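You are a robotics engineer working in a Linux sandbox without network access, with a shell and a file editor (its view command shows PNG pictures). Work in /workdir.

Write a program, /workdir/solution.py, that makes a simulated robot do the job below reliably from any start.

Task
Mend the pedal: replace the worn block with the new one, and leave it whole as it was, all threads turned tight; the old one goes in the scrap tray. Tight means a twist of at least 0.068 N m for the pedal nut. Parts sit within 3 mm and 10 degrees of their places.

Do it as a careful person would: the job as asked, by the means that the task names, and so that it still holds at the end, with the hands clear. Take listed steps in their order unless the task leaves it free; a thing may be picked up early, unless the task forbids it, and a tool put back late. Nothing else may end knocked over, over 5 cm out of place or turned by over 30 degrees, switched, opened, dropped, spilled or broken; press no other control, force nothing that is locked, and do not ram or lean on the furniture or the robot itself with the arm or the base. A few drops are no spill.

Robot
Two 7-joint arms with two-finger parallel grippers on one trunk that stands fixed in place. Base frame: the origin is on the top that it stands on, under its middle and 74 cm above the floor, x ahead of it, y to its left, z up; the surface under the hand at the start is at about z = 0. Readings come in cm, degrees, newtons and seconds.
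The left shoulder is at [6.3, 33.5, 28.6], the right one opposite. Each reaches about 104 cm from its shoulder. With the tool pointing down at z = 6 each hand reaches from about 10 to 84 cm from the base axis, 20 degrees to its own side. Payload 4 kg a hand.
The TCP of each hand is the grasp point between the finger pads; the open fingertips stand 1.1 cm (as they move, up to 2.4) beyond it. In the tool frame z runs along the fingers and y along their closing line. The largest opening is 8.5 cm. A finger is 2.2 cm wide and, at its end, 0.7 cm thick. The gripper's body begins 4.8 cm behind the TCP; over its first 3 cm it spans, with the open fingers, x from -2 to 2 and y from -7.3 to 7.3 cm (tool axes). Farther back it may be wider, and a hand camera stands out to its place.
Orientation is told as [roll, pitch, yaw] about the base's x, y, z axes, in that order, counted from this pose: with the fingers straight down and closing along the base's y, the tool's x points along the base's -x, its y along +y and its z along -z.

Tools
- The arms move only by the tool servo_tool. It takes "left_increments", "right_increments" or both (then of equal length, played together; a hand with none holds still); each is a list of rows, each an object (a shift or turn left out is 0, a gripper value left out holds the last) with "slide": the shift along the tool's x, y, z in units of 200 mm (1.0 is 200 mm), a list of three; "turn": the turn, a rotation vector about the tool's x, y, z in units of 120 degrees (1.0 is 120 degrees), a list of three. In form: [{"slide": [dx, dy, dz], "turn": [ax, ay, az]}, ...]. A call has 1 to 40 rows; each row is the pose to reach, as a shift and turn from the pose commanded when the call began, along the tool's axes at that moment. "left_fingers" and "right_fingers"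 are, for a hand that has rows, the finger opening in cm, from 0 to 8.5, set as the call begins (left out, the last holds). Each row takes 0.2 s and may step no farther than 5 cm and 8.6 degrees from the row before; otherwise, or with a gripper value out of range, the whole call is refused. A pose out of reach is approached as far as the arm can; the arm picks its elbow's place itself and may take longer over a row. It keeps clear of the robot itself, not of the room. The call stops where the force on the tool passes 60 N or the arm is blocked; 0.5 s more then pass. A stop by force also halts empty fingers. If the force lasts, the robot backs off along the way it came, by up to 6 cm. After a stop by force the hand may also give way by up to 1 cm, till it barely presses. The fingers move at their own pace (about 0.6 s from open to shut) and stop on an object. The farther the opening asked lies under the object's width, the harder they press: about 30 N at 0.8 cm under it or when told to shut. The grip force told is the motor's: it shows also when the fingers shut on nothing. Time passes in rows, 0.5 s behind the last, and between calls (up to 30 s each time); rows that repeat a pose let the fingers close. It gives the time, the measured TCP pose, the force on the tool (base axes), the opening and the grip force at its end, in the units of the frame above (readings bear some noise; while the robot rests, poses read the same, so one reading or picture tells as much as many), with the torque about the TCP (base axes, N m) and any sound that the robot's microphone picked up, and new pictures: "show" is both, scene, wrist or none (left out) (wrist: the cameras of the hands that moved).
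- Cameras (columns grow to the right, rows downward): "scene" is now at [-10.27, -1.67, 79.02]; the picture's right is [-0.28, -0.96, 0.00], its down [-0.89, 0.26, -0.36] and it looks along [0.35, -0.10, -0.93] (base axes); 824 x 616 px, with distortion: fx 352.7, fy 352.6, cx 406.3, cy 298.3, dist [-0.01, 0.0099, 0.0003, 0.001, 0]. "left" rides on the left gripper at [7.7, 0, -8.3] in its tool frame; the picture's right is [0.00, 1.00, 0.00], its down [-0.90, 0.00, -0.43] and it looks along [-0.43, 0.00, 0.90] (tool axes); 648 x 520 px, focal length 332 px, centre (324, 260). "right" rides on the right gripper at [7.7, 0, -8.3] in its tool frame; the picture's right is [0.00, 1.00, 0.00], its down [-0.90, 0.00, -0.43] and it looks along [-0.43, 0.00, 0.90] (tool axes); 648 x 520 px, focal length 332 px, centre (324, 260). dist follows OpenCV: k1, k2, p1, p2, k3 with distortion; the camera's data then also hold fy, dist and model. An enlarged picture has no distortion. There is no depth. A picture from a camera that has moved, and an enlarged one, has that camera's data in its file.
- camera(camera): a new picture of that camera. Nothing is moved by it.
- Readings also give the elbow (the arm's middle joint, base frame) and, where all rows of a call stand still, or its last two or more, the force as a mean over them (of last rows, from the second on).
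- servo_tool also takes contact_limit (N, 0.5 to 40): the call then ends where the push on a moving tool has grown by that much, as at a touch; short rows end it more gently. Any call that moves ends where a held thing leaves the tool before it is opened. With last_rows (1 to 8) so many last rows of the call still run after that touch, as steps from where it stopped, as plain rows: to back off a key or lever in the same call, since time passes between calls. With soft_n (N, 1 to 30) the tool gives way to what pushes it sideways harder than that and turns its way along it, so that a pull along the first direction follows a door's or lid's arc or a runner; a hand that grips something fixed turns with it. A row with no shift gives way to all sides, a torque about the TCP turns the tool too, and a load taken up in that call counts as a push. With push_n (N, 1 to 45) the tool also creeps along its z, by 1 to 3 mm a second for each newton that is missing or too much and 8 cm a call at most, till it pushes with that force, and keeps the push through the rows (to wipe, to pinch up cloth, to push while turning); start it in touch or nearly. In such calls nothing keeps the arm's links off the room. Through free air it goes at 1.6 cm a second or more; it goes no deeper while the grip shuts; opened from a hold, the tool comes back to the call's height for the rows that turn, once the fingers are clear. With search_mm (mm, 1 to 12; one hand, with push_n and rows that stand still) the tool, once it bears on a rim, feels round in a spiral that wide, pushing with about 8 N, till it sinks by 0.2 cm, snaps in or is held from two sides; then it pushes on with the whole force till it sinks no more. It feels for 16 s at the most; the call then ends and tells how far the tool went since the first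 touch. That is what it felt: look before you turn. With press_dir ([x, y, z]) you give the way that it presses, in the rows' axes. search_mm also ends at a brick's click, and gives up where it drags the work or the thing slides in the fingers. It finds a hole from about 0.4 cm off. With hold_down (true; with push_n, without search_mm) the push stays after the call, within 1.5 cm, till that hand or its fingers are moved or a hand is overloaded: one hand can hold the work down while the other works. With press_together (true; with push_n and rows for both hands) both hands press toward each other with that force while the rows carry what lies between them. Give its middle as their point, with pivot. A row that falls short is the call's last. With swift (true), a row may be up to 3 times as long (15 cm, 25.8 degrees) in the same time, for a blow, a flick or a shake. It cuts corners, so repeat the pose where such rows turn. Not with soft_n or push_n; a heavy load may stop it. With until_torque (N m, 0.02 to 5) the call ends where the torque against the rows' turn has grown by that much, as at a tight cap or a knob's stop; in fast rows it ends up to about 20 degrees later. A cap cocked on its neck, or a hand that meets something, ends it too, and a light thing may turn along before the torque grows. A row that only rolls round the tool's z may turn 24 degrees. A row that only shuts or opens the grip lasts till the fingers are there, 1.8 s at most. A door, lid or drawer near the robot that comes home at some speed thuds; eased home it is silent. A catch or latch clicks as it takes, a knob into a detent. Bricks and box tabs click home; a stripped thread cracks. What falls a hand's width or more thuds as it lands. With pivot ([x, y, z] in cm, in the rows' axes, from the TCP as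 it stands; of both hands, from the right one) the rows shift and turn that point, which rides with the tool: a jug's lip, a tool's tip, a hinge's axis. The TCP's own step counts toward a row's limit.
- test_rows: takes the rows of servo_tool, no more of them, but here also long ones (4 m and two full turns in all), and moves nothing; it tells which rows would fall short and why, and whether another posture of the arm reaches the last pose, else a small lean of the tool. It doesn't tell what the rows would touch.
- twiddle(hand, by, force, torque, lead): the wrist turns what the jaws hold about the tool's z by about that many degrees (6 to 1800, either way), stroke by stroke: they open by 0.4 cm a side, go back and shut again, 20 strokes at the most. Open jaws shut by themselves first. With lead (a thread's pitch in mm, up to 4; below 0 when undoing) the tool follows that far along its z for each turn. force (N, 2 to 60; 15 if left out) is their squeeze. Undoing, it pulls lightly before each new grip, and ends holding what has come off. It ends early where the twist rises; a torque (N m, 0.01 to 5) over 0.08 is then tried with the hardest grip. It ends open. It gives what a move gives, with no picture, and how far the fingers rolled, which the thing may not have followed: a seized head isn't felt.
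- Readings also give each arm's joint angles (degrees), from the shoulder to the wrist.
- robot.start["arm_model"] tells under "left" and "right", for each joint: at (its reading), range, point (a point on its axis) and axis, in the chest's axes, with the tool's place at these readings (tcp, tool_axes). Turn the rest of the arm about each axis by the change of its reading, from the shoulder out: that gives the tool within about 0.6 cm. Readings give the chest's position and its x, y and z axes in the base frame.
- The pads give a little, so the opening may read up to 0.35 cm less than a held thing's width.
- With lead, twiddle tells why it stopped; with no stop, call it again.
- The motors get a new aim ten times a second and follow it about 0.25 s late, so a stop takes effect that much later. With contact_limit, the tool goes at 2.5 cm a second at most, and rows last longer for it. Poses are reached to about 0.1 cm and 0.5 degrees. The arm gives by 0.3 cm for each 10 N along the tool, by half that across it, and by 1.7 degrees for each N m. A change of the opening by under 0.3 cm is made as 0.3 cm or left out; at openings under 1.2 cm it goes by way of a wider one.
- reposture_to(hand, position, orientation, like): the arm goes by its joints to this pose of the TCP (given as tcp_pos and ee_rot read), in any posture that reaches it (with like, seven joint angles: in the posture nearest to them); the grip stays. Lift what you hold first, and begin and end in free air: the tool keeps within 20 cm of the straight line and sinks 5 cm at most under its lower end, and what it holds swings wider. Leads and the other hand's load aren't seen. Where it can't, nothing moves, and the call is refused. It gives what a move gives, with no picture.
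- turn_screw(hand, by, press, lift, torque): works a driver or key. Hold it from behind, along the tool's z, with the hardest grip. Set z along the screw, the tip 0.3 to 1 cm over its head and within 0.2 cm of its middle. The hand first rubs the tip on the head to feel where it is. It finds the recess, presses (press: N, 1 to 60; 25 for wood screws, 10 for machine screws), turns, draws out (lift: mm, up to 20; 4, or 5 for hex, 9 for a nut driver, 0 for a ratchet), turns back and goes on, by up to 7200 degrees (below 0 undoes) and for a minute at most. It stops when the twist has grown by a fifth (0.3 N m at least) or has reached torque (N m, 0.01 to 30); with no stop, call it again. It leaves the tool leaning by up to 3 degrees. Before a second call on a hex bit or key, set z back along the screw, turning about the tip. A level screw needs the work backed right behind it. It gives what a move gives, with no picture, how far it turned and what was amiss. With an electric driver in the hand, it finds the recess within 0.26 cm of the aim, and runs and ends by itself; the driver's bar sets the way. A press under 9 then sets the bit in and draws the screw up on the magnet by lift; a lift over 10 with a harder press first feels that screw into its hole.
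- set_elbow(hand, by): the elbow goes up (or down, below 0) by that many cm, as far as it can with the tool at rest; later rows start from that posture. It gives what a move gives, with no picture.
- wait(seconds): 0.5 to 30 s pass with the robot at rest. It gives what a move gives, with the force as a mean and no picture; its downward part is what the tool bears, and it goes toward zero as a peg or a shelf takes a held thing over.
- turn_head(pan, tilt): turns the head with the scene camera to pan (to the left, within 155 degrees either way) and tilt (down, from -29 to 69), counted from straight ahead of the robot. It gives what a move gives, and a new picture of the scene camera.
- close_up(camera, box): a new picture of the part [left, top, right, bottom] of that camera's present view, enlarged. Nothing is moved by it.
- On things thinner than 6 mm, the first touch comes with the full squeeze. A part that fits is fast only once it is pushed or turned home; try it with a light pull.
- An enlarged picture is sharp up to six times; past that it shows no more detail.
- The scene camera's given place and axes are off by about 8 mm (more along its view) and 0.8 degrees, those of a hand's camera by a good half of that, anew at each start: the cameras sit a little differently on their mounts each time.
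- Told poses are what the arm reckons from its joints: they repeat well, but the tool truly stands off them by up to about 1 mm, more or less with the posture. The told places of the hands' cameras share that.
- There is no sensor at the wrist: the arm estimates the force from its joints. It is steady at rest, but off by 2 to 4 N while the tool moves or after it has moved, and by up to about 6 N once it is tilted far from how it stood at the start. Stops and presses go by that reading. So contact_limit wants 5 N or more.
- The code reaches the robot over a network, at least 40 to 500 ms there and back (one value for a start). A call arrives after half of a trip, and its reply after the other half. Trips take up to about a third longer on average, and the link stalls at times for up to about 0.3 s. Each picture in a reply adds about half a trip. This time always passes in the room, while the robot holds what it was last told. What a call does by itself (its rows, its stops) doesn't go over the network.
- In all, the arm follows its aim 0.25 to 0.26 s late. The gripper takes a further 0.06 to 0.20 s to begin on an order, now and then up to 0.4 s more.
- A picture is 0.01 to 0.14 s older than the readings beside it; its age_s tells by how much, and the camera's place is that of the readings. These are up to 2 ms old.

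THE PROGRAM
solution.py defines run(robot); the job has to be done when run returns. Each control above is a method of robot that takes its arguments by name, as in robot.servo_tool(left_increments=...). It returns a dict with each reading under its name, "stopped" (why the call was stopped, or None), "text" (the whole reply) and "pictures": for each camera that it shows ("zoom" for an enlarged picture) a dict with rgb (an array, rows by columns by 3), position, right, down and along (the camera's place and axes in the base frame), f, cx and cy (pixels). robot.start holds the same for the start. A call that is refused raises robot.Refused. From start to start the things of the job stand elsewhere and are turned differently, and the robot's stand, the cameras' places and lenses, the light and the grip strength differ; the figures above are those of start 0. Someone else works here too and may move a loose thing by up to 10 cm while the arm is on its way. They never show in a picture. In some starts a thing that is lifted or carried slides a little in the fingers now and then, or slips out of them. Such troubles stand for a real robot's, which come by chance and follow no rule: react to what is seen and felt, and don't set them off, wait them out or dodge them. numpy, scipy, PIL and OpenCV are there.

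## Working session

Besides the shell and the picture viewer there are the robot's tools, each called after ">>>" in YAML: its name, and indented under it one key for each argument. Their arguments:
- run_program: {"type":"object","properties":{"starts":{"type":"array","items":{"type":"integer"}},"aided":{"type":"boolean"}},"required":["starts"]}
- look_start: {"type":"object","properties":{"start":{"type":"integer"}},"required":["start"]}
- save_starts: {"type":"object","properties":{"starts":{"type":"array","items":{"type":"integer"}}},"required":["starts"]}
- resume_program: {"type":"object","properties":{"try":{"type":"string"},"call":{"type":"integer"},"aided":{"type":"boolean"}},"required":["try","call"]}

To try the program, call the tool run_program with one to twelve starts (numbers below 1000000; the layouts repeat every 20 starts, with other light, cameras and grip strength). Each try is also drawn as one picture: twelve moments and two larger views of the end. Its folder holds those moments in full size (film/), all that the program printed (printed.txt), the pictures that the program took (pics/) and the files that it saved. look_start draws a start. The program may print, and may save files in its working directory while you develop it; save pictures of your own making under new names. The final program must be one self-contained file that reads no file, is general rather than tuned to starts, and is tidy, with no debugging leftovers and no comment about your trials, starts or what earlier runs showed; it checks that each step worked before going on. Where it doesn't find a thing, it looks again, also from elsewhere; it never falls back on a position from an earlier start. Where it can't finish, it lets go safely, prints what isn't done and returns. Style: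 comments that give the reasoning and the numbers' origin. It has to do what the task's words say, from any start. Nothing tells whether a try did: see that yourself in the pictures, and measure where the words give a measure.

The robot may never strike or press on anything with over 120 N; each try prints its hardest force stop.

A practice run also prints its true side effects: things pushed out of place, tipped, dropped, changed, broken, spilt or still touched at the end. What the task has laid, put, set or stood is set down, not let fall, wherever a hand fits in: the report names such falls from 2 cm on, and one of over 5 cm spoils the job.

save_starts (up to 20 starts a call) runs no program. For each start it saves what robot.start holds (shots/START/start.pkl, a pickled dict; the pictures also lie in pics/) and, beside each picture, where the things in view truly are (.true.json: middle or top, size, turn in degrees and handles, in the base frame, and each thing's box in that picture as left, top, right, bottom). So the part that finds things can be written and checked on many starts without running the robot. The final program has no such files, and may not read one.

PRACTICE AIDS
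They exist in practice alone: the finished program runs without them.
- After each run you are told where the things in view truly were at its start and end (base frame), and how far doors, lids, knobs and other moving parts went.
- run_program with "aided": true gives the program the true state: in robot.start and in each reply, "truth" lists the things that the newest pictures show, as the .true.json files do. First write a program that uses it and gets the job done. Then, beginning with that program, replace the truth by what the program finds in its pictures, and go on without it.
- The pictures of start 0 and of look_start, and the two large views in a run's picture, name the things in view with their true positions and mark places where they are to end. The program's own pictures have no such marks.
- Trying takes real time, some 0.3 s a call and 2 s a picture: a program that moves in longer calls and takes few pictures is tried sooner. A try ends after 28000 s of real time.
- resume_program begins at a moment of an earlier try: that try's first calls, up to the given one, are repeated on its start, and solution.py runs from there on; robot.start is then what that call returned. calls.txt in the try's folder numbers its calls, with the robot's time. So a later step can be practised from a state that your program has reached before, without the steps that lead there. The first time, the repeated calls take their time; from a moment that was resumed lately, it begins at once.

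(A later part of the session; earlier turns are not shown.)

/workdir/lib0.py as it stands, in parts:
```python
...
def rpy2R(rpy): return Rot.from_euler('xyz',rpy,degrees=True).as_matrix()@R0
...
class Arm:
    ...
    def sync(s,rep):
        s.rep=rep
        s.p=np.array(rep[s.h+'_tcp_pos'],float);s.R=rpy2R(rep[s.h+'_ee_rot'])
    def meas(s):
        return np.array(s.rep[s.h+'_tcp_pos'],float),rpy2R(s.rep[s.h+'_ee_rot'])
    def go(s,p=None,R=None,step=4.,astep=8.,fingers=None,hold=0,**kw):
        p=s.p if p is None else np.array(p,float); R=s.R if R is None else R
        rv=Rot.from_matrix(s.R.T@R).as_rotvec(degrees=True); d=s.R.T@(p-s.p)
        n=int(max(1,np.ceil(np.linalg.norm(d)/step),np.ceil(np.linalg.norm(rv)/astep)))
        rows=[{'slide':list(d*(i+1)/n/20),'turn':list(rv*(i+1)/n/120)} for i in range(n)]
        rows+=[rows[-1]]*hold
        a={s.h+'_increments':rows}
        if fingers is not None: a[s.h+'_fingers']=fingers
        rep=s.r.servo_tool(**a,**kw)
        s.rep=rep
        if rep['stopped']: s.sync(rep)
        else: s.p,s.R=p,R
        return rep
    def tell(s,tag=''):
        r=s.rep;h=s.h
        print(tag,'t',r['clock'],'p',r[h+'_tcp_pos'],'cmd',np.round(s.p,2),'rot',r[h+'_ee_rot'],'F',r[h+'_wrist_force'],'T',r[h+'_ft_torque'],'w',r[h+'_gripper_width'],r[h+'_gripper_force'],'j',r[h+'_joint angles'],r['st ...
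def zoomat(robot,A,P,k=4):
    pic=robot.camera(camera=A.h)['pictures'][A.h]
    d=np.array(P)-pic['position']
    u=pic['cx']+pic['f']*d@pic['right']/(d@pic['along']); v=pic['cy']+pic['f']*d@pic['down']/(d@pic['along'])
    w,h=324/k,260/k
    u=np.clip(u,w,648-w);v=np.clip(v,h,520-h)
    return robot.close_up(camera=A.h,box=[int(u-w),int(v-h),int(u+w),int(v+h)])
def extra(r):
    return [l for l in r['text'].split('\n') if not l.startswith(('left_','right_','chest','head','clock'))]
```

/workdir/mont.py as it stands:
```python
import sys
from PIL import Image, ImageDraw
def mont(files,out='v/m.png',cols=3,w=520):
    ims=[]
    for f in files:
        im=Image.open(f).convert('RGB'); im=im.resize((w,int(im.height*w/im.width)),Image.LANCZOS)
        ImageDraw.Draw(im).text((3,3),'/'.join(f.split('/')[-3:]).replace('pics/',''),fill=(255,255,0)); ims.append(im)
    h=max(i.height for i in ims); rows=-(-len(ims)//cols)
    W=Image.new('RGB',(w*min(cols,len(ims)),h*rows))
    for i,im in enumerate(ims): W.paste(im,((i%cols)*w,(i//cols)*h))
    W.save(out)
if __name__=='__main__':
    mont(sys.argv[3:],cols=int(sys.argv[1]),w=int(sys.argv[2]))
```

```bash
cd /workdir && cat runs/005_start0/calls.txt | tail -22; python3 mont.py 3 520 $(ls runs/005_start0/pics/*zoom.png) $(ls runs/005_start0/pics/*right.png | tail -1)
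```

```text
20 28.6 s close_up
21 29.6 s servo_tool
22 31.1 s servo_tool
23 32.8 s servo_tool
24 35.6 s servo_tool
25 37.1 s servo_tool
26 38.9 s servo_tool
27 40.5 s servo_tool
28 40.7 s camera
29 41.0 s close_up
30 42.2 s servo_tool
31 42.4 s camera
32 42.7 s close_up
33 100.5 s twiddle
34 100.7 s camera
35 101.0 s close_up
36 167.4 s twiddle
37 167.6 s camera
38 167.9 s close_up
39 234.6 s twiddle
40 234.8 s camera
41 235.1 s close_up
```

View /workdir/v/m.png

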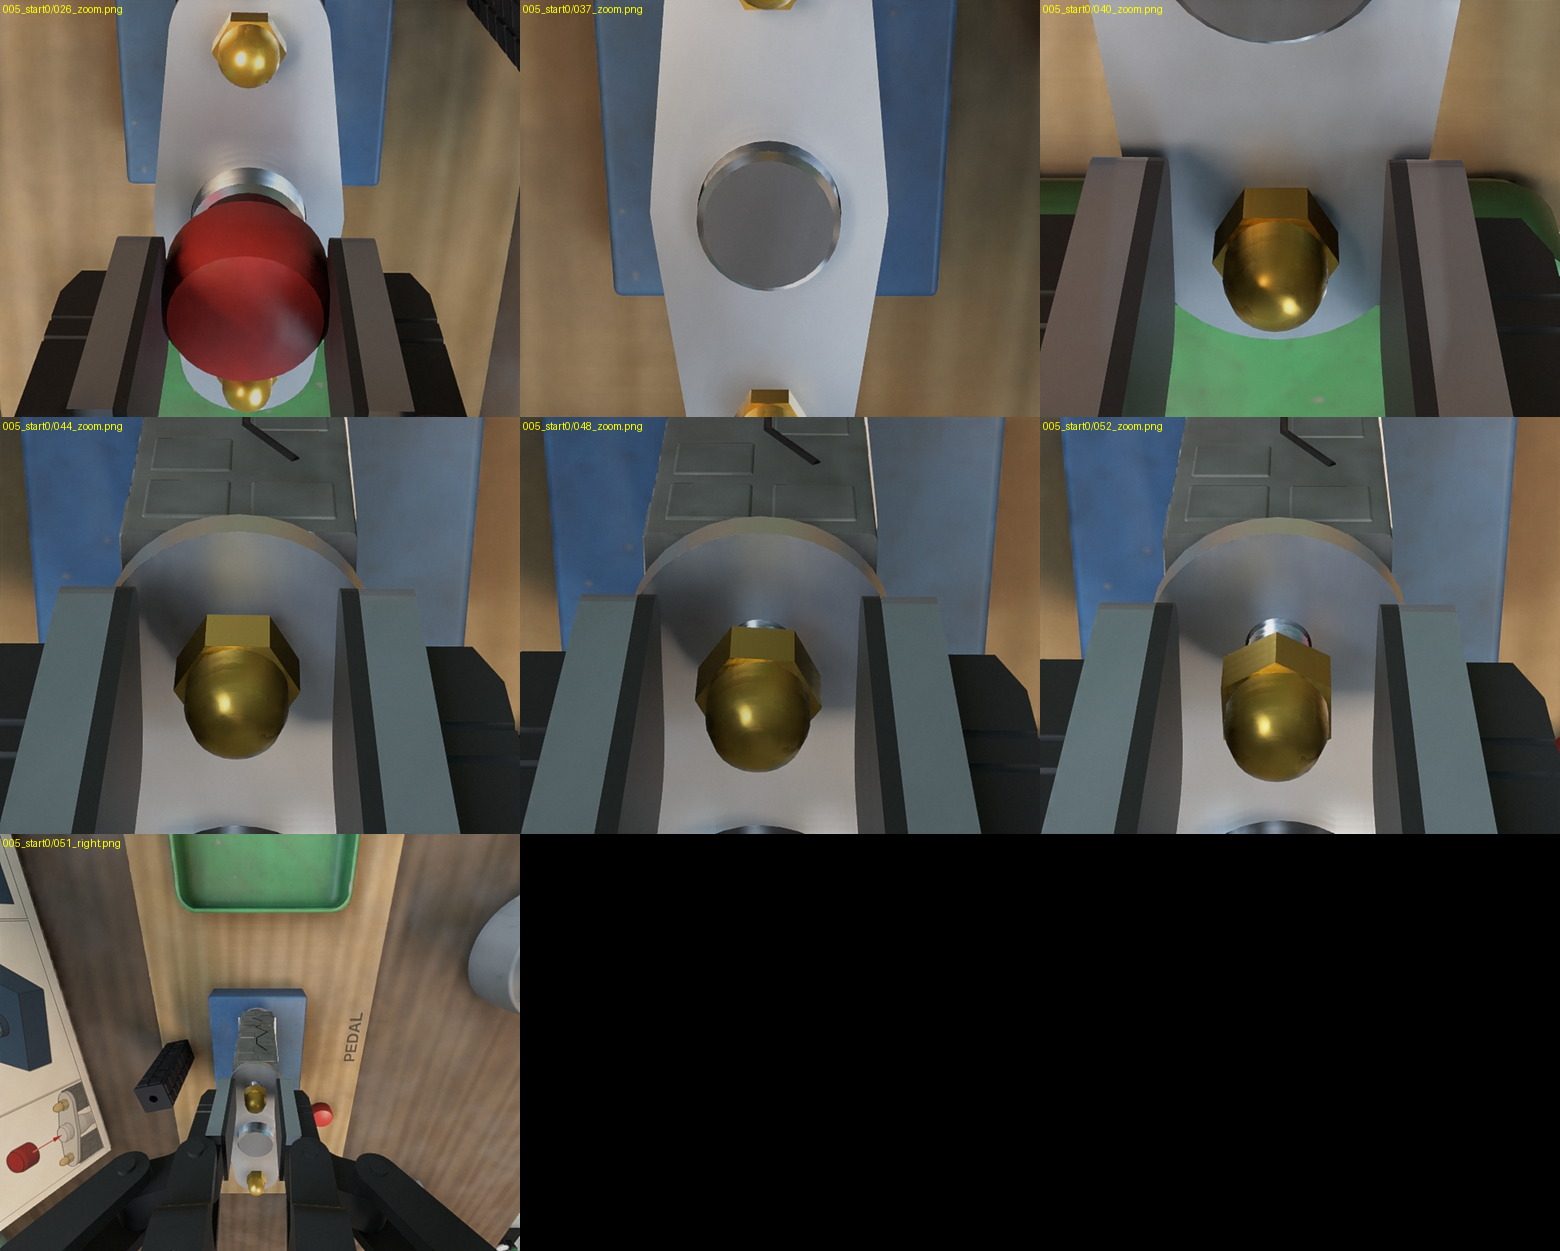

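```bash
cd /workdir && cat lib0.py > solution.py; cat >> solution.py <<'EOF'
def run(robot):
    A=Arm(robot,'right') if 'right_tcp_pos' in robot.start else None
    c=np.array([23.5,8.0,13.5])
    n=c+[0,-3.3,0]
    for k in range(3):
        r=robot.twiddle(hand='right',by=-360,lead=-1.0,force=20);A.sync(r);A.tell();print(extra(r))
        zoomat(robot,A,n,5)
        if r['right_gripper_force']>5: break
    A.go(A.p+[0,0,1]);A.tell()
    zoomat(robot,A,n,5)
EOF
```

```text
(no output)
```

>>> resume_program:
  try: "runs/005_start0"
  call: 39
  aided: true

```text
start 0: the program ran to its end; ended at 255 s after 6 calls; force stops 0; side effects: ped nut1 is still touched; picture: runs/006_start0/film.png
truly, at the start (base frame, cm): rubber block middle [23.5, 11.3, 9.4], turned -90.0 degrees; new block middle [31.2, 9.4, 4.7], turned -78.0 degrees; end plate middle [23.5, 8.0, 13.3], turned -90.0 degrees; pedal nut middle [23.5, 11.3, 14.0], turned -90.0 degrees; pedal nut middle [23.5, 4.7, 14.0], turned -90.0 degrees; pedal cap middle [23.5, 8.0, 14.2], turned -90.0 degrees; worn block middle [23.5, 4.7, 9.4], turned -90.0 degrees; ped scrap top [23.0, -8.5, 1.3], turned -90.0 degrees; pedal leaflet middle [51.1, 2.3, 13.3], turned -91.0 degrees; scrap tray middle [23.0, -8.5, 2.3], turned -90.0 degrees; pedal body middle [23.5, 8.0, 7.5], turned -90.0 degrees
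truly, at the end (base frame, cm): rubber block middle [23.5, 11.3, 9.4], turned -90.0 degrees; new block middle [31.2, 9.4, 4.7], turned -78.0 degrees; end plate middle [23.5, 8.0, 13.3], turned -90.0 degrees; pedal nut middle [23.5, 11.3, 14.0], turned -90.0 degrees; pedal nut middle [23.5, 4.6, 16.2], turned 70.0 degrees; pedal cap middle [16.6, 17.1, 1.6], turned -91.0 degrees; worn block middle [23.5, 4.7, 9.4], turned -90.0 degrees; ped scrap top [23.0, -8.5, 1.3], turned -90.0 degrees; pedal body middle [23.5, 8.0, 7.5], turned -90.0 degrees; pedal board middle [23.0, 8.0, 0.8], turned -90.0 degrees; scrap tray middle [23.0, -8.5, 2.3], turned -90.0 degrees; pedal leaflet middle [51.1, 2.3, 13.3], turned -91.0 degrees
 t 253.0 p [23.52, 4.74, 17.17] cmd [23.52  4.74 17.17] rot [0.1, -0.5, 99.3] F [-0.6, 0.7, 1.1] T [-0.1, -0.12, -0.14] w 1.0 29.8 j [20.8, 46.2, -75.4, 103.0, 47.9, 70.0, 168.9] it has come off its thread and is still held
['fingers rolled: -190.0', 'strokes: 2', 'stopped: it has come off its thread and is still held']
 t 254.6 p [23.48, 4.68, 18.15] cmd [23.52  4.74 18.17] rot [0.1, -0.5, 99.3] F [-0.1, -0.6, 0.6] T [0.1, 0.03, 0.04] w 1.0 29.9 j [20.0, 46.7, -78.0, 102.2, 48.2, 72.4, 168.4] None
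```

```bash
cd /workdir && cat runs/006_start0/calls.txt | tail -8; python3 mont.py 3 520 $(ls runs/006_start0/pics/*zoom.png) $(ls runs/006_start0/pics/*right.png | tail -1)
```

```text
38 167.9 s close_up
39 234.6 s twiddle
40 253.0 s twiddle
41 253.2 s camera
42 253.6 s close_up
43 254.6 s servo_tool
44 254.8 s camera
45 255.1 s close_up
```

View /workdir/v/m.png

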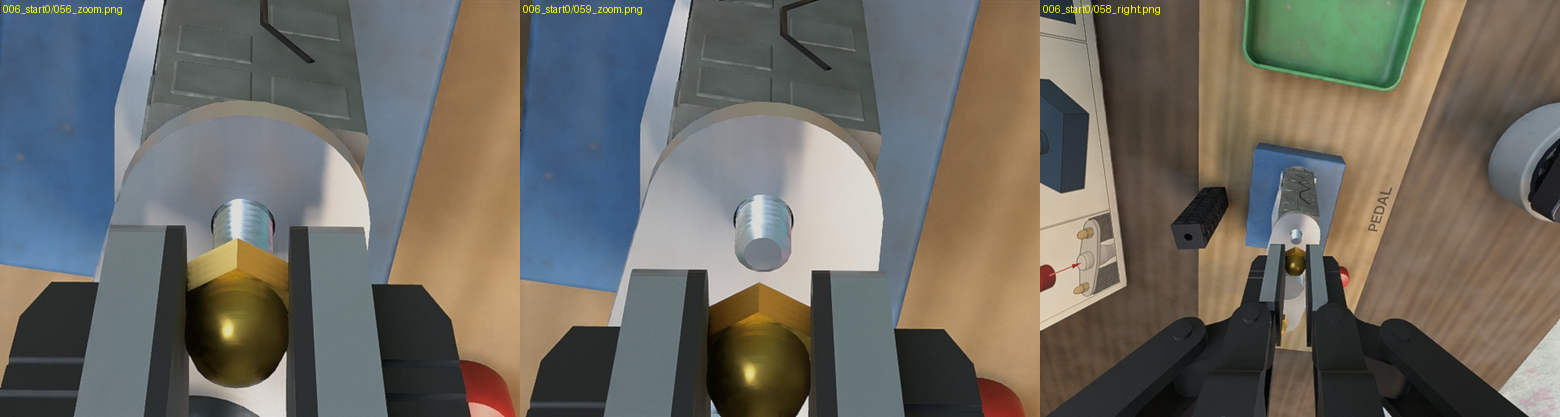

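```bash
cd /workdir; cat lib0.py > solution.py; cat >> solution.py <<'EOF'
def run(robot):
    A=Arm(robot,'right')
    c=np.array([23.5,8.0,13.5])
    Rm=rpy2R([0,0,-90])
    A.go([23.5,4.7,21]);
    A.go([23.5,4.7,21],rpy2R([0,0,0]));A.go(None,Rm)
    A.go([16.5,21,21],Rm)
    A.go([16.5,21,4.0]);A.tell()
    r=A.go([16.5,21,3.0],step=0.1,contact_limit=5);A.tell()
    r=A.go(fingers=2,hold=2);A.tell()
    zoomat(robot,A,[16.5,21,1],5)
    A.go([16.5,21,21],show='wrist')
    n=c+[0,3.3,0]
    A.go(n+[0,0,7],rpy2R([0,0,-120]),fingers=2.0)
    A.go(n+[0,0,2.5]);A.tell()
    for k in range(3):
        r=robot.twiddle(hand='right',by=-1500,lead=-1.0,force=20);A.sync(r);A.tell();print(extra(r))
        if r['right_gripper_force']>5: break
    A.go(A.p+[0,0,4]);A.tell()
    zoomat(robot,A,n,4)
    A.go(None,rpy2R([0,0,0]));A.go([16.5,24,21],Rm)
    A.go([16.5,24,4.0]);A.tell()
    r=A.go([16.5,24,3.0],step=0.1,contact_limit=5);A.tell()
    r=A.go(fingers=2,hold=2);A.tell()
    A.go([16.5,24,21],show='wrist')
    A.go(c+[0,0,6],fingers=4.5);A.tell()
    zoomat(robot,A,c,2)
EOF
```

```text
(no output)
```

>>> resume_program:
  try: "runs/006_start0"
  call: 43
  aided: true

```text
start 0: the program ran to its end; ended at 487 s after 27 calls; force stops 0; side effects: none; picture: runs/007_start0/film.png
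truly, at the start (base frame, cm): rubber block middle [23.5, 11.3, 9.4], turned -90.0 degrees; new block middle [31.2, 9.4, 4.7], turned -78.0 degrees; end plate middle [23.5, 8.0, 13.3], turned -90.0 degrees; pedal nut middle [23.5, 11.3, 14.0], turned -90.0 degrees; pedal nut middle [23.5, 4.7, 14.0], turned -90.0 degrees; pedal cap middle [23.5, 8.0, 14.2], turned -90.0 degrees; worn block middle [23.5, 4.7, 9.4], turned -90.0 degrees; ped scrap top [23.0, -8.5, 1.3], turned -90.0 degrees; pedal leaflet middle [51.1, 2.3, 13.3], turned -91.0 degrees; scrap tray middle [23.0, -8.5, 2.3], turned -90.0 degrees; pedal body middle [23.5, 8.0, 7.5], turned -90.0 degrees
truly, at the end (base frame, cm): rubber block middle [23.5, 11.3, 9.4], turned -90.0 degrees; new block middle [31.2, 9.4, 4.7], turned -78.0 degrees; end plate middle [23.5, 8.0, 13.4], turned -90.0 degrees; pedal nut middle [17.3, 22.5, 1.5], turned 131.0 degrees; pedal nut middle [16.5, 21.2, 1.5], turned -120.0 degrees; pedal cap middle [16.6, 17.1, 1.6], turned -91.0 degrees; worn block middle [23.5, 4.7, 9.4], turned -90.0 degrees; ped scrap top [23.0, -8.5, 1.3], turned -90.0 degrees; pedal body middle [23.5, 8.0, 7.5], turned -90.0 degrees; pedal board middle [23.0, 8.0, 0.8], turned -90.0 degrees; scrap tray middle [23.0, -8.5, 2.3], turned -90.0 degrees; pedal leaflet middle [51.1, 2.3, 13.3], turned -91.0 degrees
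 ] rot [-0.1, 0.2, -89.7] F [-0.3, -0.1, 2.1] T [0.07, -0.08, 0.11] w 1.0 30.2 j [64.5, 52.4, -26.2, 82.8, 26.7, 50.8, -8.4] None
 t 268.1 p [16.52, 21.05, 3.45] cmd [16.52 21.05  3.45] rot [-0.1, 0.1, -89.7] F [-0.6, -0.6, 2.3] T [0.07, -0.08, 0.13] w 1.0 29.7 j [64.6, 52.9, -25.9, 82.8, 26.8, 50.4, -8.5] stopped in row 10 (right hand): the force on the tool changed by as much as was asked; the commanded pose now lies on the row's line, as far along as the tool got
 t 269.7 p [16.52, 21.05, 3.45] cmd [16.52 21.05  3.45] rot [-0.1, 0.1, -89.7] F [-0.6, -0.5, 1.8] T [0.1, -0.08, 0.12] w 2.04 0.0 j [64.6, 52.9, -25.9, 82.8, 26.8, 50.3, -8.5] None
 t 276.3 p [23.43, 11.28, 16.02] cmd [23.5 11.3 16. ] rot [0.0, 0.0, -120.2] F [0.5, -0.2, 1.4] T [0.14, 0.05, 0.12] w 2.04 0.1 j [53.5, 33.2, -23.0, 92.8, 14.8, 57.0, -21.5] None
 t 351.3 p [23.44, 11.27, 16.27] cmd [23.44 11.27 16.27] rot [-0.4, -0.3, 99.3] F [-0.7, -1.0, 2.1] T [0.19, -0.14, 0.12] w 1.72 0.0 j [31.2, 50.3, -69.7, 92.2, 49.4, 72.8, 169.6] None
['fingers rolled: -940.0', 'strokes: 6']
 t 418.8 p [23.45, 11.25, 16.52] cmd [23.45 11.25 16.52] rot [-0.4, -0.8, 99.2] F [0.1, -0.2, 0.7] T [0.03, 0.0, 0.1] w 1.72 0.0 j [31.1, 49.2, -68.8, 92.5, 48.3, 71.7, 170.2] None
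['fingers rolled: -720.0', 'strokes: 5']
 t 467.9 p [23.52, 11.23, 17.14] cmd [23.52 11.23 17.14] rot [-0.1, -1.4, 99.5] F [-0.1, 0.7, 0.4] T [0.07, -0.05, 0.04] w 1.0 29.9 j [30.3, 48.7, -69.4, 92.3, 47.6, 71.8, 171.3] it has come off its thread and is still held
['fingers rolled: -540.0', 'strokes: 4', 'stopped: it has come off its thread and is still held']
 t 469.2 p [23.5, 11.2, 21.17] cmd [23.52 11.23 21.14] rot [-0.1, -1.4, 99.5] F [-0.1, 0.3, -0.2] T [0.03, -0.12, 0.0] w 1.0 30.2 j [28.9, 48.2, -75.3, 88.6, 47.3, 78.7, 171.5] None
 t 478.5 p [17.3, 22.4, 21.0] cmd [16.5 24.   4. ] rot [0.1, 0.1, -78.4] F [0.0, -0.5, 1.2] T [0.07, -0.23, 0.12] w 1.0 29.3 j [50.6, 55.7, -69.8, 66.8, 51.0, 87.5, -8.7] None
 t 481.4 p [17.31, 22.39, 20.67] cmd [16.5 24.   3. ] rot [0.1, 0.1, -78.4] F [0.2, -0.1, 1.2] T [-0.07, -0.01, 0.12] w 1.0 29.8 j [49.1, 61.9, -81.8, 67.2, 61.2, 93.7, -13.6] None
 t 483.1 p [17.31, 22.39, 20.67] cmd [16.5 24.   3. ] rot [0.1, 0.1, -78.4] F [0.2, -0.1, 1.1] T [-0.07, -0.01, 0.12] w 2.04 0.0 j [49.1, 61.9, -81.8, 67.2, 61.2, 93.7, -13.6] None
 t 486.0 p [27.34, 8.03, 21.95] cmd [23.5  8.  19.5] rot [0.1, 0.2, -78.4] F [0.0, 0.2, 0.2] T [0.04, -0.05, 0.14] w 4.52 0.1 j [21.5, 57.0, -90.3, 89.2, 57.1, 90.4, -9.4] None
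```

```bash
cd /workdir;  cat runs/007_start0/calls.txt | tail -3; python3 mont.py 3 520 $(ls runs/007_start0/pics/*.png | tail -9)
```

```text
68 486.0 s servo_tool
69 486.2 s camera
70 486.5 s close_up
```

View /workdir/v/m.png

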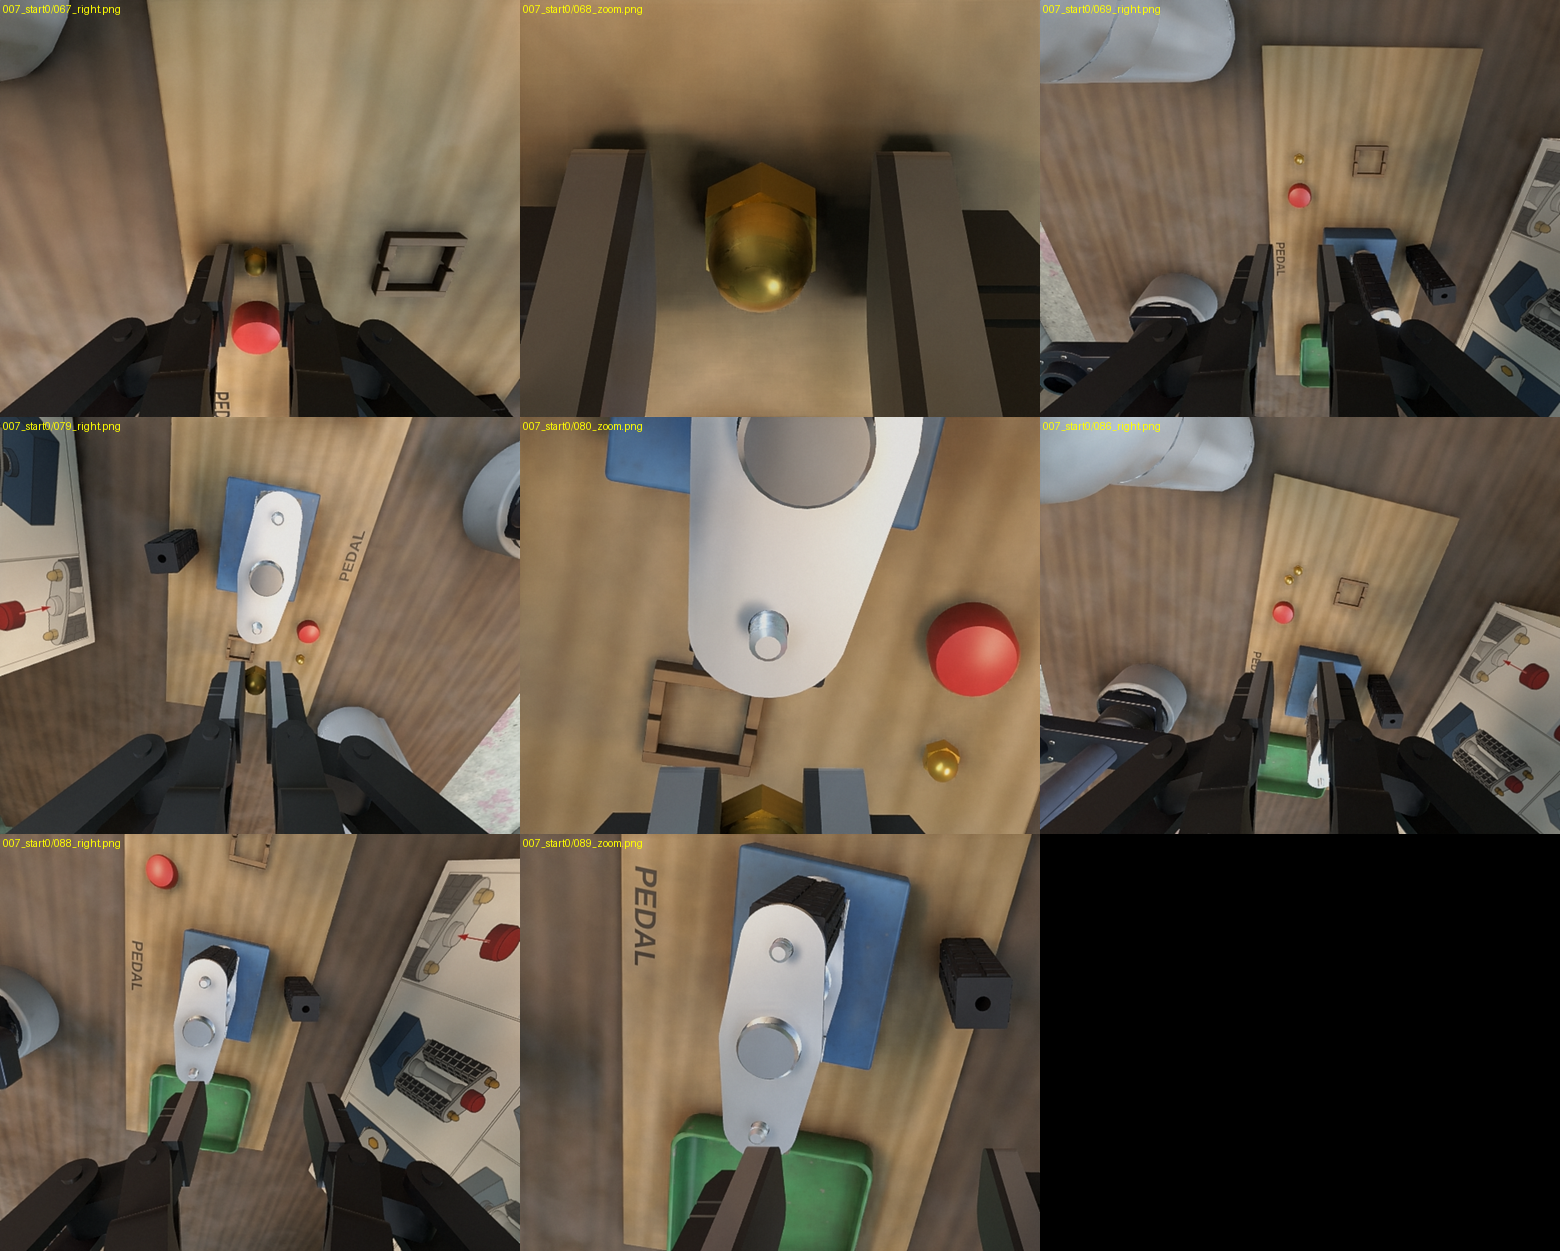

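```bash
cd /workdir && python3 - <<'EOF'
s=open('lib0.py').read()
s=s.replace("""        if rep['stopped']: s.sync(rep)
        else: s.p,s.R=p,R
""","""        if rep['stopped']: s.sync(rep)
        else:
            s.p,s.R=p,R
            if np.linalg.norm(s.meas()[0]-p)>0.8:
                print('SHORT',p,s.meas()[0],extra(rep)); s.sync(rep)
""")
s=s.replace("    def tell(","""    def test(s,p,R):
        rv=Rot.from_matrix(s.R.T@R).as_rotvec(degrees=True); d=s.R.T@(np.array(p)-s.p)
        return s.r.test_rows(**{s.h+'_increments':[{'slide':list(d/20),'turn':list(rv/120)}]})
    def tell(""")
open('lib0.py','w').write(s)
EOF
cat lib0.py > solution.py; cat >> solution.py <<'EOF'
def run(robot):
    A=Arm(robot,'right')
    c=np.array([23.5,8.0,13.5])
    Rm=rpy2R([0,0,-90])
    A.go(c+[0,0,7],Rm);A.tell()
    for p in ([16.5,24,4],[29,30,8],[16.5,21,4]):
        r=A.test(p,Rm);print({k:v for k,v in r.items() if k not in('truth',)})
    A.go(c+[0,0,2.0],fingers=4.5);A.tell()
    A.go(fingers=2.6,hold=2);A.tell()
    zoomat(robot,A,c,2)
    for k in range(3):
        A.go(A.p+[0,0,0.5],step=0.2,hold=1);A.tell()
    A.go(A.p+[0,0,3]);A.tell()
    zoomat(robot,A,c,2)
    A.go([16.5,-1,21]);A.go([15.3,-1,4.2]);A.tell()
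    r=A.go([15.3,-1,3.0],step=0.1,contact_limit=5);A.tell()
    r=A.go(fingers=4.5,hold=2,show='wrist');A.tell()
    A.go([16.5,-1,21],show='wrist')
    n=c+[0,-3.3,0]
    A.go(n+[0,0,6],fingers=3.6);A.tell()
    zoomat(robot,A,n,3)
    A.go(n+[0,0,0.3]);A.tell()
    A.go(fingers=1.6,hold=2,show='wrist');A.tell()
    for k in range(5):
        A.go(A.p+[0,0,2],step=0.5,hold=1);A.tell()
    zoomat(robot,A,n,2)
    A.go([23,-8.5,24]);A.go([23,-8.5,10.3]);A.tell()
    r=A.go([23,-8.5,9.0],step=0.1,contact_limit=5);A.tell()
    r=A.go(fingers=4,hold=2,show='wrist');A.tell()
    A.go([23,-8.5,21]);
    A.go(n+[0,0,5]);zoomat(robot,A,n,3)
    A.go(n+[0,0,5],rpy2R([0,0,0]));zoomat(robot,A,n-[0,0,4],2)
    A.go(n+[0,-4,5],rpy2R([0,0,80]));zoomat(robot,A,n-[0,0,7],4)
EOF
```

```text
(no output)
```

>>> resume_program:
  try: "runs/007_start0"
  call: 68
  aided: true

```text
start 0: the program ran to its end; ended at 537 s after 45 calls; force stops 0; side effects: none; picture: runs/008_start0/film.png
truly, at the start (base frame, cm): rubber block middle [23.5, 11.3, 9.4], turned -90.0 degrees; new block middle [31.2, 9.4, 4.7], turned -78.0 degrees; end plate middle [23.5, 8.0, 13.3], turned -90.0 degrees; pedal nut middle [23.5, 11.3, 14.0], turned -90.0 degrees; pedal nut middle [23.5, 4.7, 14.0], turned -90.0 degrees; pedal cap middle [23.5, 8.0, 14.2], turned -90.0 degrees; worn block middle [23.5, 4.7, 9.4], turned -90.0 degrees; ped scrap top [23.0, -8.5, 1.3], turned -90.0 degrees; pedal leaflet middle [51.1, 2.3, 13.3], turned -91.0 degrees; scrap tray middle [23.0, -8.5, 2.3], turned -90.0 degrees; pedal body middle [23.5, 8.0, 7.5], turned -90.0 degrees
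truly, at the end (base frame, cm): rubber block middle [23.5, 11.3, 9.4], turned -90.0 degrees; new block middle [31.2, 9.4, 4.7], turned -78.0 degrees; end plate middle [15.4, -1.0, 1.1], turned -91.0 degrees; pedal nut middle [17.3, 22.5, 1.5], turned 131.0 degrees; pedal nut middle [16.5, 21.2, 1.5], turned -120.0 degrees; pedal cap middle [16.6, 17.1, 1.6], turned -91.0 degrees; worn block middle [23.0, -8.6, 5.1], turned -90.0 degrees; ped scrap top [23.0, -8.5, 1.3], turned -90.0 degrees; pedal body middle [23.5, 8.0, 7.5], turned -90.0 degrees; scrap tray middle [23.0, -8.5, 2.3], turned -90.0 degrees; pedal board middle [23.0, 8.0, 0.8], turned -90.0 degrees; pedal leaflet middle [51.1, 2.3, 13.3], turned -91.0 degrees
.1 j [28.6, 60.6, -74.2, 125.6, 72.3, 61.5, -55.3] stopped in row 1 (right hand): the held thing left the tool; the commanded pose is now the measured one
 t 502.8 p [15.24, -1.03, 4.35] cmd [15.24 -1.04  4.35] rot [-0.1, -0.3, -90.0] F [-1.1, 0.7, 0.4] T [-0.09, -0.13, 0.08] w 4.48 0.1 j [28.6, 60.6, -74.2, 125.6, 72.3, 61.5, -55.3] None
 t 506.0 p [23.5, 4.68, 19.4] cmd [23.5  4.7 19.5] rot [-0.3, -0.5, -89.9] F [0.0, -0.4, 0.2] T [0.1, -0.09, 0.1] w 3.6 0.0 j [19.6, 54.3, -88.6, 100.1, 54.4, 83.3, -26.8] None
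 t 507.7 p [23.42, 4.72, 13.76] cmd [23.5  4.7 13.8] rot [-0.1, -0.3, -89.9] F [0.4, 0.5, 0.5] T [-0.02, -0.06, 0.24] w 3.6 0.1 j [20.9, 58.5, -84.0, 105.1, 60.1, 77.4, -30.8] None
 t 509.4 p [23.46, 4.7, 13.79] cmd [23.5  4.7 13.8] rot [-0.1, -0.3, -89.9] F [0.4, 0.3, 0.8] T [0.01, -0.05, 0.25] w 2.32 23.1 j [20.8, 58.4, -84.1, 105.1, 60.1, 77.4, -30.7] None
 t 511.3 p [23.45, 4.66, 15.77] cmd [23.5  4.7 15.8] rot [-0.1, -0.3, -90.0] F [0.0, -0.9, -0.1] T [0.09, -0.04, -0.02] w 2.32 23.3 j [20.3, 56.6, -85.5, 103.7, 57.8, 79.0, -29.3] None
 t 513.0 p [23.48, 4.71, 17.76] cmd [23.5  4.7 17.8] rot [-0.1, -0.3, -90.0] F [0.6, -0.8, 0.3] T [0.12, -0.04, -0.08] w 2.32 23.8 j [20.0, 54.8, -86.7, 101.8, 55.6, 80.9, -27.7] None
 t 514.7 p [23.51, 4.67, 19.8] cmd [23.5  4.7 19.8] rot [-0.1, -0.3, -90.0] F [0.6, -1.0, -0.5] T [0.17, 0.09, 0.03] w 2.32 23.1 j [19.5, 53.6, -88.6, 100.0, 54.0, 83.2, -26.7] None
 t 516.4 p [23.46, 4.7, 21.79] cmd [23.5  4.7 21.8] rot [-0.1, -0.3, -90.0] F [0.2, -0.6, -0.8] T [0.19, 0.0, -0.02] w 2.32 22.6 j [19.2, 51.9, -89.7, 97.9, 52.0, 85.1, -25.3] None
 t 518.1 p [23.52, 4.68, 23.8] cmd [23.5  4.7 23.8] rot [-0.1, -0.2, -90.0] F [0.9, -0.3, -0.3] T [0.04, 0.17, 0.02] w 2.32 23.5 j [18.9, 50.9, -91.4, 95.7, 50.8, 87.6, -24.2] None
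 t 521.8 p [22.95, -8.57, 10.23] cmd [23.  -8.5 10.3] rot [-0.1, -0.3, -89.9] F [0.7, -1.2, 2.0] T [0.23, 0.02, 0.12] w 2.32 23.3 j [3.8, 57.6, -88.6, 128.6, 64.1, 69.6, -37.1] None
 t 524.4 p [23.01, -8.56, 9.77] cmd [23.01 -8.56  9.77] rot [-0.1, -0.3, -89.9] F [-1.2, -0.6, 1.1] T [0.06, -0.15, 0.1] w 2.32 23.0 j [4.0, 57.9, -87.7, 128.8, 64.8, 69.1, -37.3] stopped in row 9 (right hand): the force on the tool changed by as much as was asked; the commanded pose now lies on the row's line, as far along as the tool got
 t 526.0 p [23.01, -8.56, 9.77] cmd [23.01 -8.56  9.77] rot [-0.1, -0.3, -89.9] F [-0.8, -0.4, 0.7] T [0.08, -0.19, 0.1] w 4.0 0.2 j [4.0, 57.9, -87.7, 128.8, 64.8, 69.1, -37.3] None
```

```bash
cd /workdir; head -c 3500 runs/008_start0/printed.txt;  cat runs/008_start0/calls.txt | tail -3; python3 mont.py 4 400 $(ls runs/008_start0/pics/*.png | tail -16)
```

```text
 t 487.1 p [23.49, 8.06, 20.54] cmd [23.5  8.  20.5] rot [0.0, -0.3, -90.1] F [-0.5, 0.2, 1.1] T [0.03, 0.01, 0.19] w 4.52 0.1 j [24.5, 54.9, -87.2, 93.4, 54.9, 86.0, -25.8] None
{'stopped': None, 'text': 'every row is in reach', 'every row is in reach': '', 'pictures': {}}
{'stopped': None, 'text': 'every row is in reach', 'every row is in reach': '', 'pictures': {}}
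{'stopped': None, 'text': 'every row is in reach', 'every row is in reach': '', 'pictures': {}}
 t 488.8 p [23.44, 8.03, 15.53] cmd [23.5  8.  15.5] rot [-0.1, -0.4, -89.9] F [0.8, -0.7, 1.0] T [0.18, 0.1, 0.11] w 4.52 0.1 j [25.1, 58.6, -83.8, 97.8, 59.0, 80.9, -28.4] None
 t 490.5 p [23.44, 8.03, 15.5] cmd [23.5  8.  15.5] rot [-0.1, -0.3, -89.9] F [0.4, -0.9, 1.1] T [0.17, -0.03, 0.13] w 3.4 23.4 j [25.0, 58.6, -83.8, 97.9, 59.1, 80.8, -28.5] None
 t 492.7 p [23.47, 8.02, 16.05] cmd [23.5  8.  16. ] rot [-0.1, -0.3, -90.0] F [0.8, -0.1, 0.5] T [0.11, 0.02, 0.06] w 3.4 23.9 j [24.9, 58.1, -84.1, 97.5, 58.6, 81.3, -28.2] None
 t 494.2 p [23.47, 8.0, 16.47] cmd [23.5  8.  16.5] rot [-0.1, -0.3, -90.0] F [0.6, -0.7, 0.3] T [0.17, -0.03, -0.02] w 3.4 23.4 j [24.8, 57.7, -84.4, 97.2, 58.1, 81.6, -27.9] None
 t 495.8 p [23.48, 8.07, 16.98] cmd [23.5  8.  17. ] rot [-0.1, -0.3, -90.0] F [-1.0, -0.5, -0.8] T [0.07, -0.14, -0.07] w 3.4 23.3 j [24.9, 57.3, -84.6, 96.7, 57.6, 82.1, -27.5] None
 t 496.7 p [23.51, 8.03, 20.03] cmd [23.5  8.  20. ] rot [-0.1, -0.3, -90.0] F [0.7, 0.1, 0.3] T [0.0, 0.03, 0.09] w 3.4 23.4 j [24.5, 55.3, -86.9, 93.9, 55.3, 85.5, -25.9] None
 t 500.5 p [15.21, -1.04, 4.26] cmd [15.3 -1.   4.2] rot [-0.1, -0.3, -89.9] F [-1.3, 0.3, 0.3] T [-0.15, -0.2, 0.09] w 2.44 0.0 j [28.7, 60.6, -74.1, 125.6, 72.5, 61.4, -55.4] None
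 t 501.1 p [15.24, -1.04, 4.35] cmd [15.24 -1.04  4.35] rot [-0.1, -0.3, -89.9] F [-1.1, 0.8, 0.5] T [-0.09, -0.13, 0.08] w 2.48 0.1 j [28.6, 60.6, -74.2, 125.6, 72.3, 61.5, -55.3] stopped in row 1 (right hand): the held thing left the tool; the commanded pose is now the measured one
 t 502.8 p [15.24, -1.03, 4.35] cmd [15.24 -1.04  4.35] rot [-0.1, -0.3, -90.0] F [-1.1, 0.7, 0.4] T [-0.09, -0.13, 0.08] w 4.48 0.1 j [28.6, 60.6, -74.2, 125.6, 72.3, 61.5, -55.3] None
 t 506.0 p [23.5, 4.68, 19.4] cmd [23.5  4.7 19.5] rot [-0.3, -0.5, -89.9] F [0.0, -0.4, 0.2] T [0.1, -0.09, 0.1] w 3.6 0.0 j [19.6, 54.3, -88.6, 100.1, 54.4, 83.3, -26.8] None
 t 507.7 p [23.42, 4.72, 13.76] cmd [23.5  4.7 13.8] rot [-0.1, -0.3, -89.9] F [0.4, 0.5, 0.5] T [-0.02, -0.06, 0.24] w 3.6 0.1 j [20.9, 58.5, -84.0, 105.1, 60.1, 77.4, -30.8] None
 t 509.4 p [23.46, 4.7, 13.79] cmd [23.5  4.7 13.8] rot [-0.1, -0.3, -89.9] F [0.4, 0.3, 0.8] T [0.01, -0.05, 0.25] w 2.32 23.1 j [20.8, 58.4, -84.1, 105.1, 60.1, 77.4, -30.7] None
 t 511.3 p [23.45, 4.66, 15.77] cmd [23.5  4.7 15.8] rot [-0.1, -0.3, -90.0] F [0.0, -0.9, -0.1] T [0.09, -0.04, -0.02] w 2.32 23.3 j [20.3, 56.6, -85.5, 103.7, 57.8, 79.0, -29.3] None
 t 513.0 p [23.48, 4.71, 17.76] cmd [23.5  4.7 17.8] rot [-0.1, -0.3, -90.0] F [0.6, -0.8, 0.3] T [0.12, -0.04, -0.08] w 2.32 23.8 j [20.0, 54.8, -86.7, 101.8, 55.6, 80.9, -27.7] None
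 t 514.7 p [23.51, 4.67, 19.8] cmd [23.5  4.7 19.8] rot [-0.1, -0.3, -90.0] F [0.6, -1.0, -0.5] T [0.17, 0.09, 0.03] w 2.32 23.1 j [19.5, 53.6, -88.6, 100.0, 54.0, 83.2, -26.7] None
 t 516.4 p [23.46, 4.7, 21.79] cmd [23.5  4.7 21.8] rot [-0.1, -0.3, -90.0] F [0.2, -0.6, -0.8] T [0.19, 0.0, -0.02] w 2.32 22.6 j [19.2, 51.9, -89.7, 97.9, 52.0, 85.1, -25.3] None
 t 518.1 p [23.52, 4.68, 23111 536.5 s servo_tool
112 536.7 s camera
113 537.0 s close_up
```

View /workdir/v/m.png

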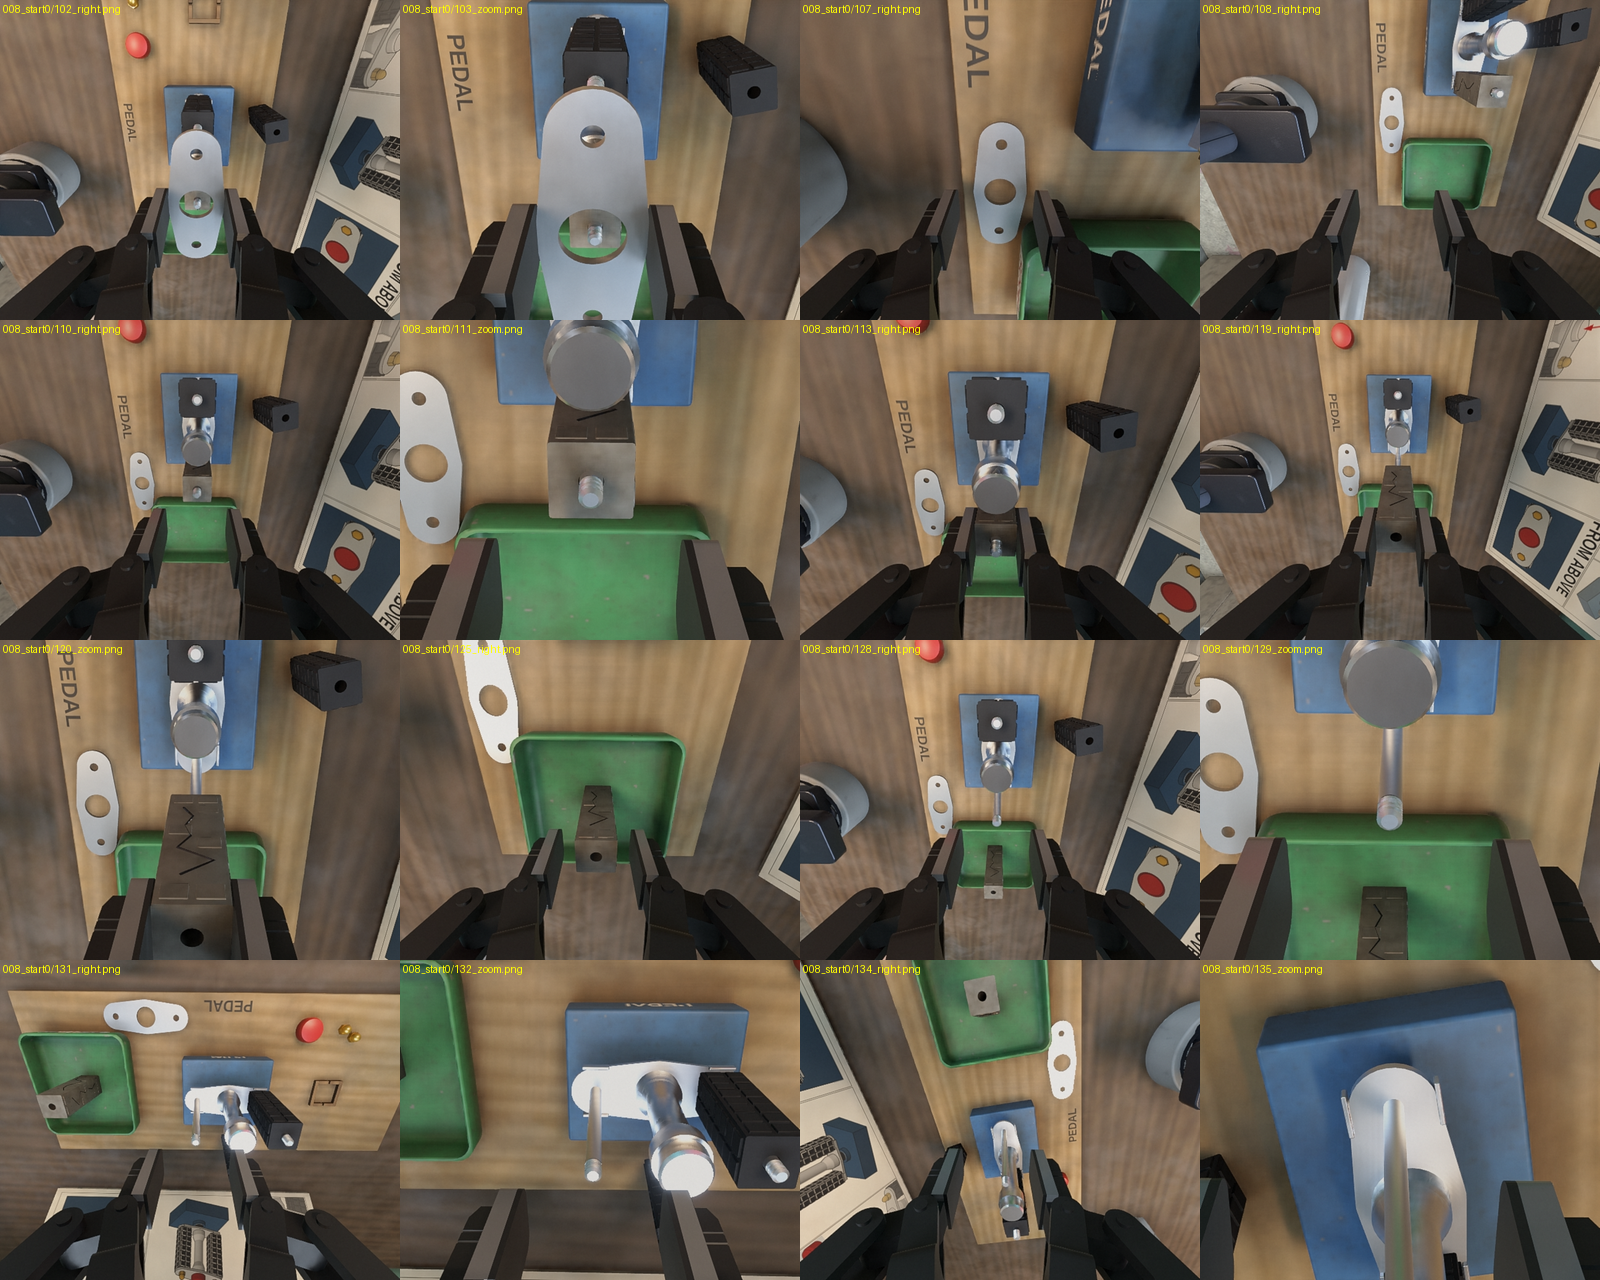

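```bash
cd /workdir && python3 - <<'EOF'
s=open('lib0.py').read()
s=s.replace("    def test(","""    def fine(s,p,R=None,n=2):
        p=np.array(p,float);R=s.R if R is None else R
        s.go(p,R,hold=1)
        for i in range(n):
            m,Rm=s.meas();e=p-m
            if np.linalg.norm(e)<0.025:break
            s.go(s.p+e,R@Rm.T@s.R,hold=1)
    def test(""")
open('lib0.py','w').write(s)
EOF
cat lib0.py > solution.py; cat >> solution.py <<'EOF'
def run(robot):
    A=Arm(robot,'right')
    c=np.array([23.5,8.0,13.5])
    Rm=rpy2R([0,0,-90])
    A.go([25,6,22],rpy2R([0,0,0]));A.go([31.2,9.4,22],rpy2R([0,0,-168]),fingers=3.8);A.tell()
    A.go([31.2,9.4,12]);zoomat(robot,A,[31.2,9.4,6],3)
    r=robot.camera(camera='scene');robot.close_up(camera='scene',box=[220,160,420,310])
    A.fine([31.2,9.4,8.8]);A.tell()
    A.go(fingers=1.6,hold=2);A.tell()
    A.go([31.2,9.4,24]);A.tell();zoomat(robot,A,[31.2,9.4,20],3)
    n=c+[0,-3.3,0]
    A.go([23.5,4.7,24],Rm);A.fine([23.5,4.7,22.5]);A.tell();zoomat(robot,A,n,5)
    r=A.go([23.5,4.7,21],step=0.1,contact_limit=5);A.tell()
    r=A.go([23.5,4.7,13.0],step=0.4,contact_limit=8);A.tell();print(extra(r))
    A.go(fingers=3.6,hold=2);A.tell()
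    A.go([23.5,4.7,21]);zoomat(robot,A,n,3)
    # plate
    A.go([15.4,-1,21],fingers=4.0);A.go([15.4,-1,6]);A.fine([15.4,-1,3.4]);A.tell()
    A.go(fingers=2.6,hold=2,show='wrist');A.tell()
    A.go([15.0,-1,6]);A.go([15.0,-1,19]);A.go([23.5,8,19]);A.fine([23.5,8,17]);A.tell();zoomat(robot,A,c,2)
    r=A.go([23.5,8,15.2],step=0.1,contact_limit=6);A.tell();print(extra(r));zoomat(robot,A,c,2)
EOF
```

```text
(no output)
```

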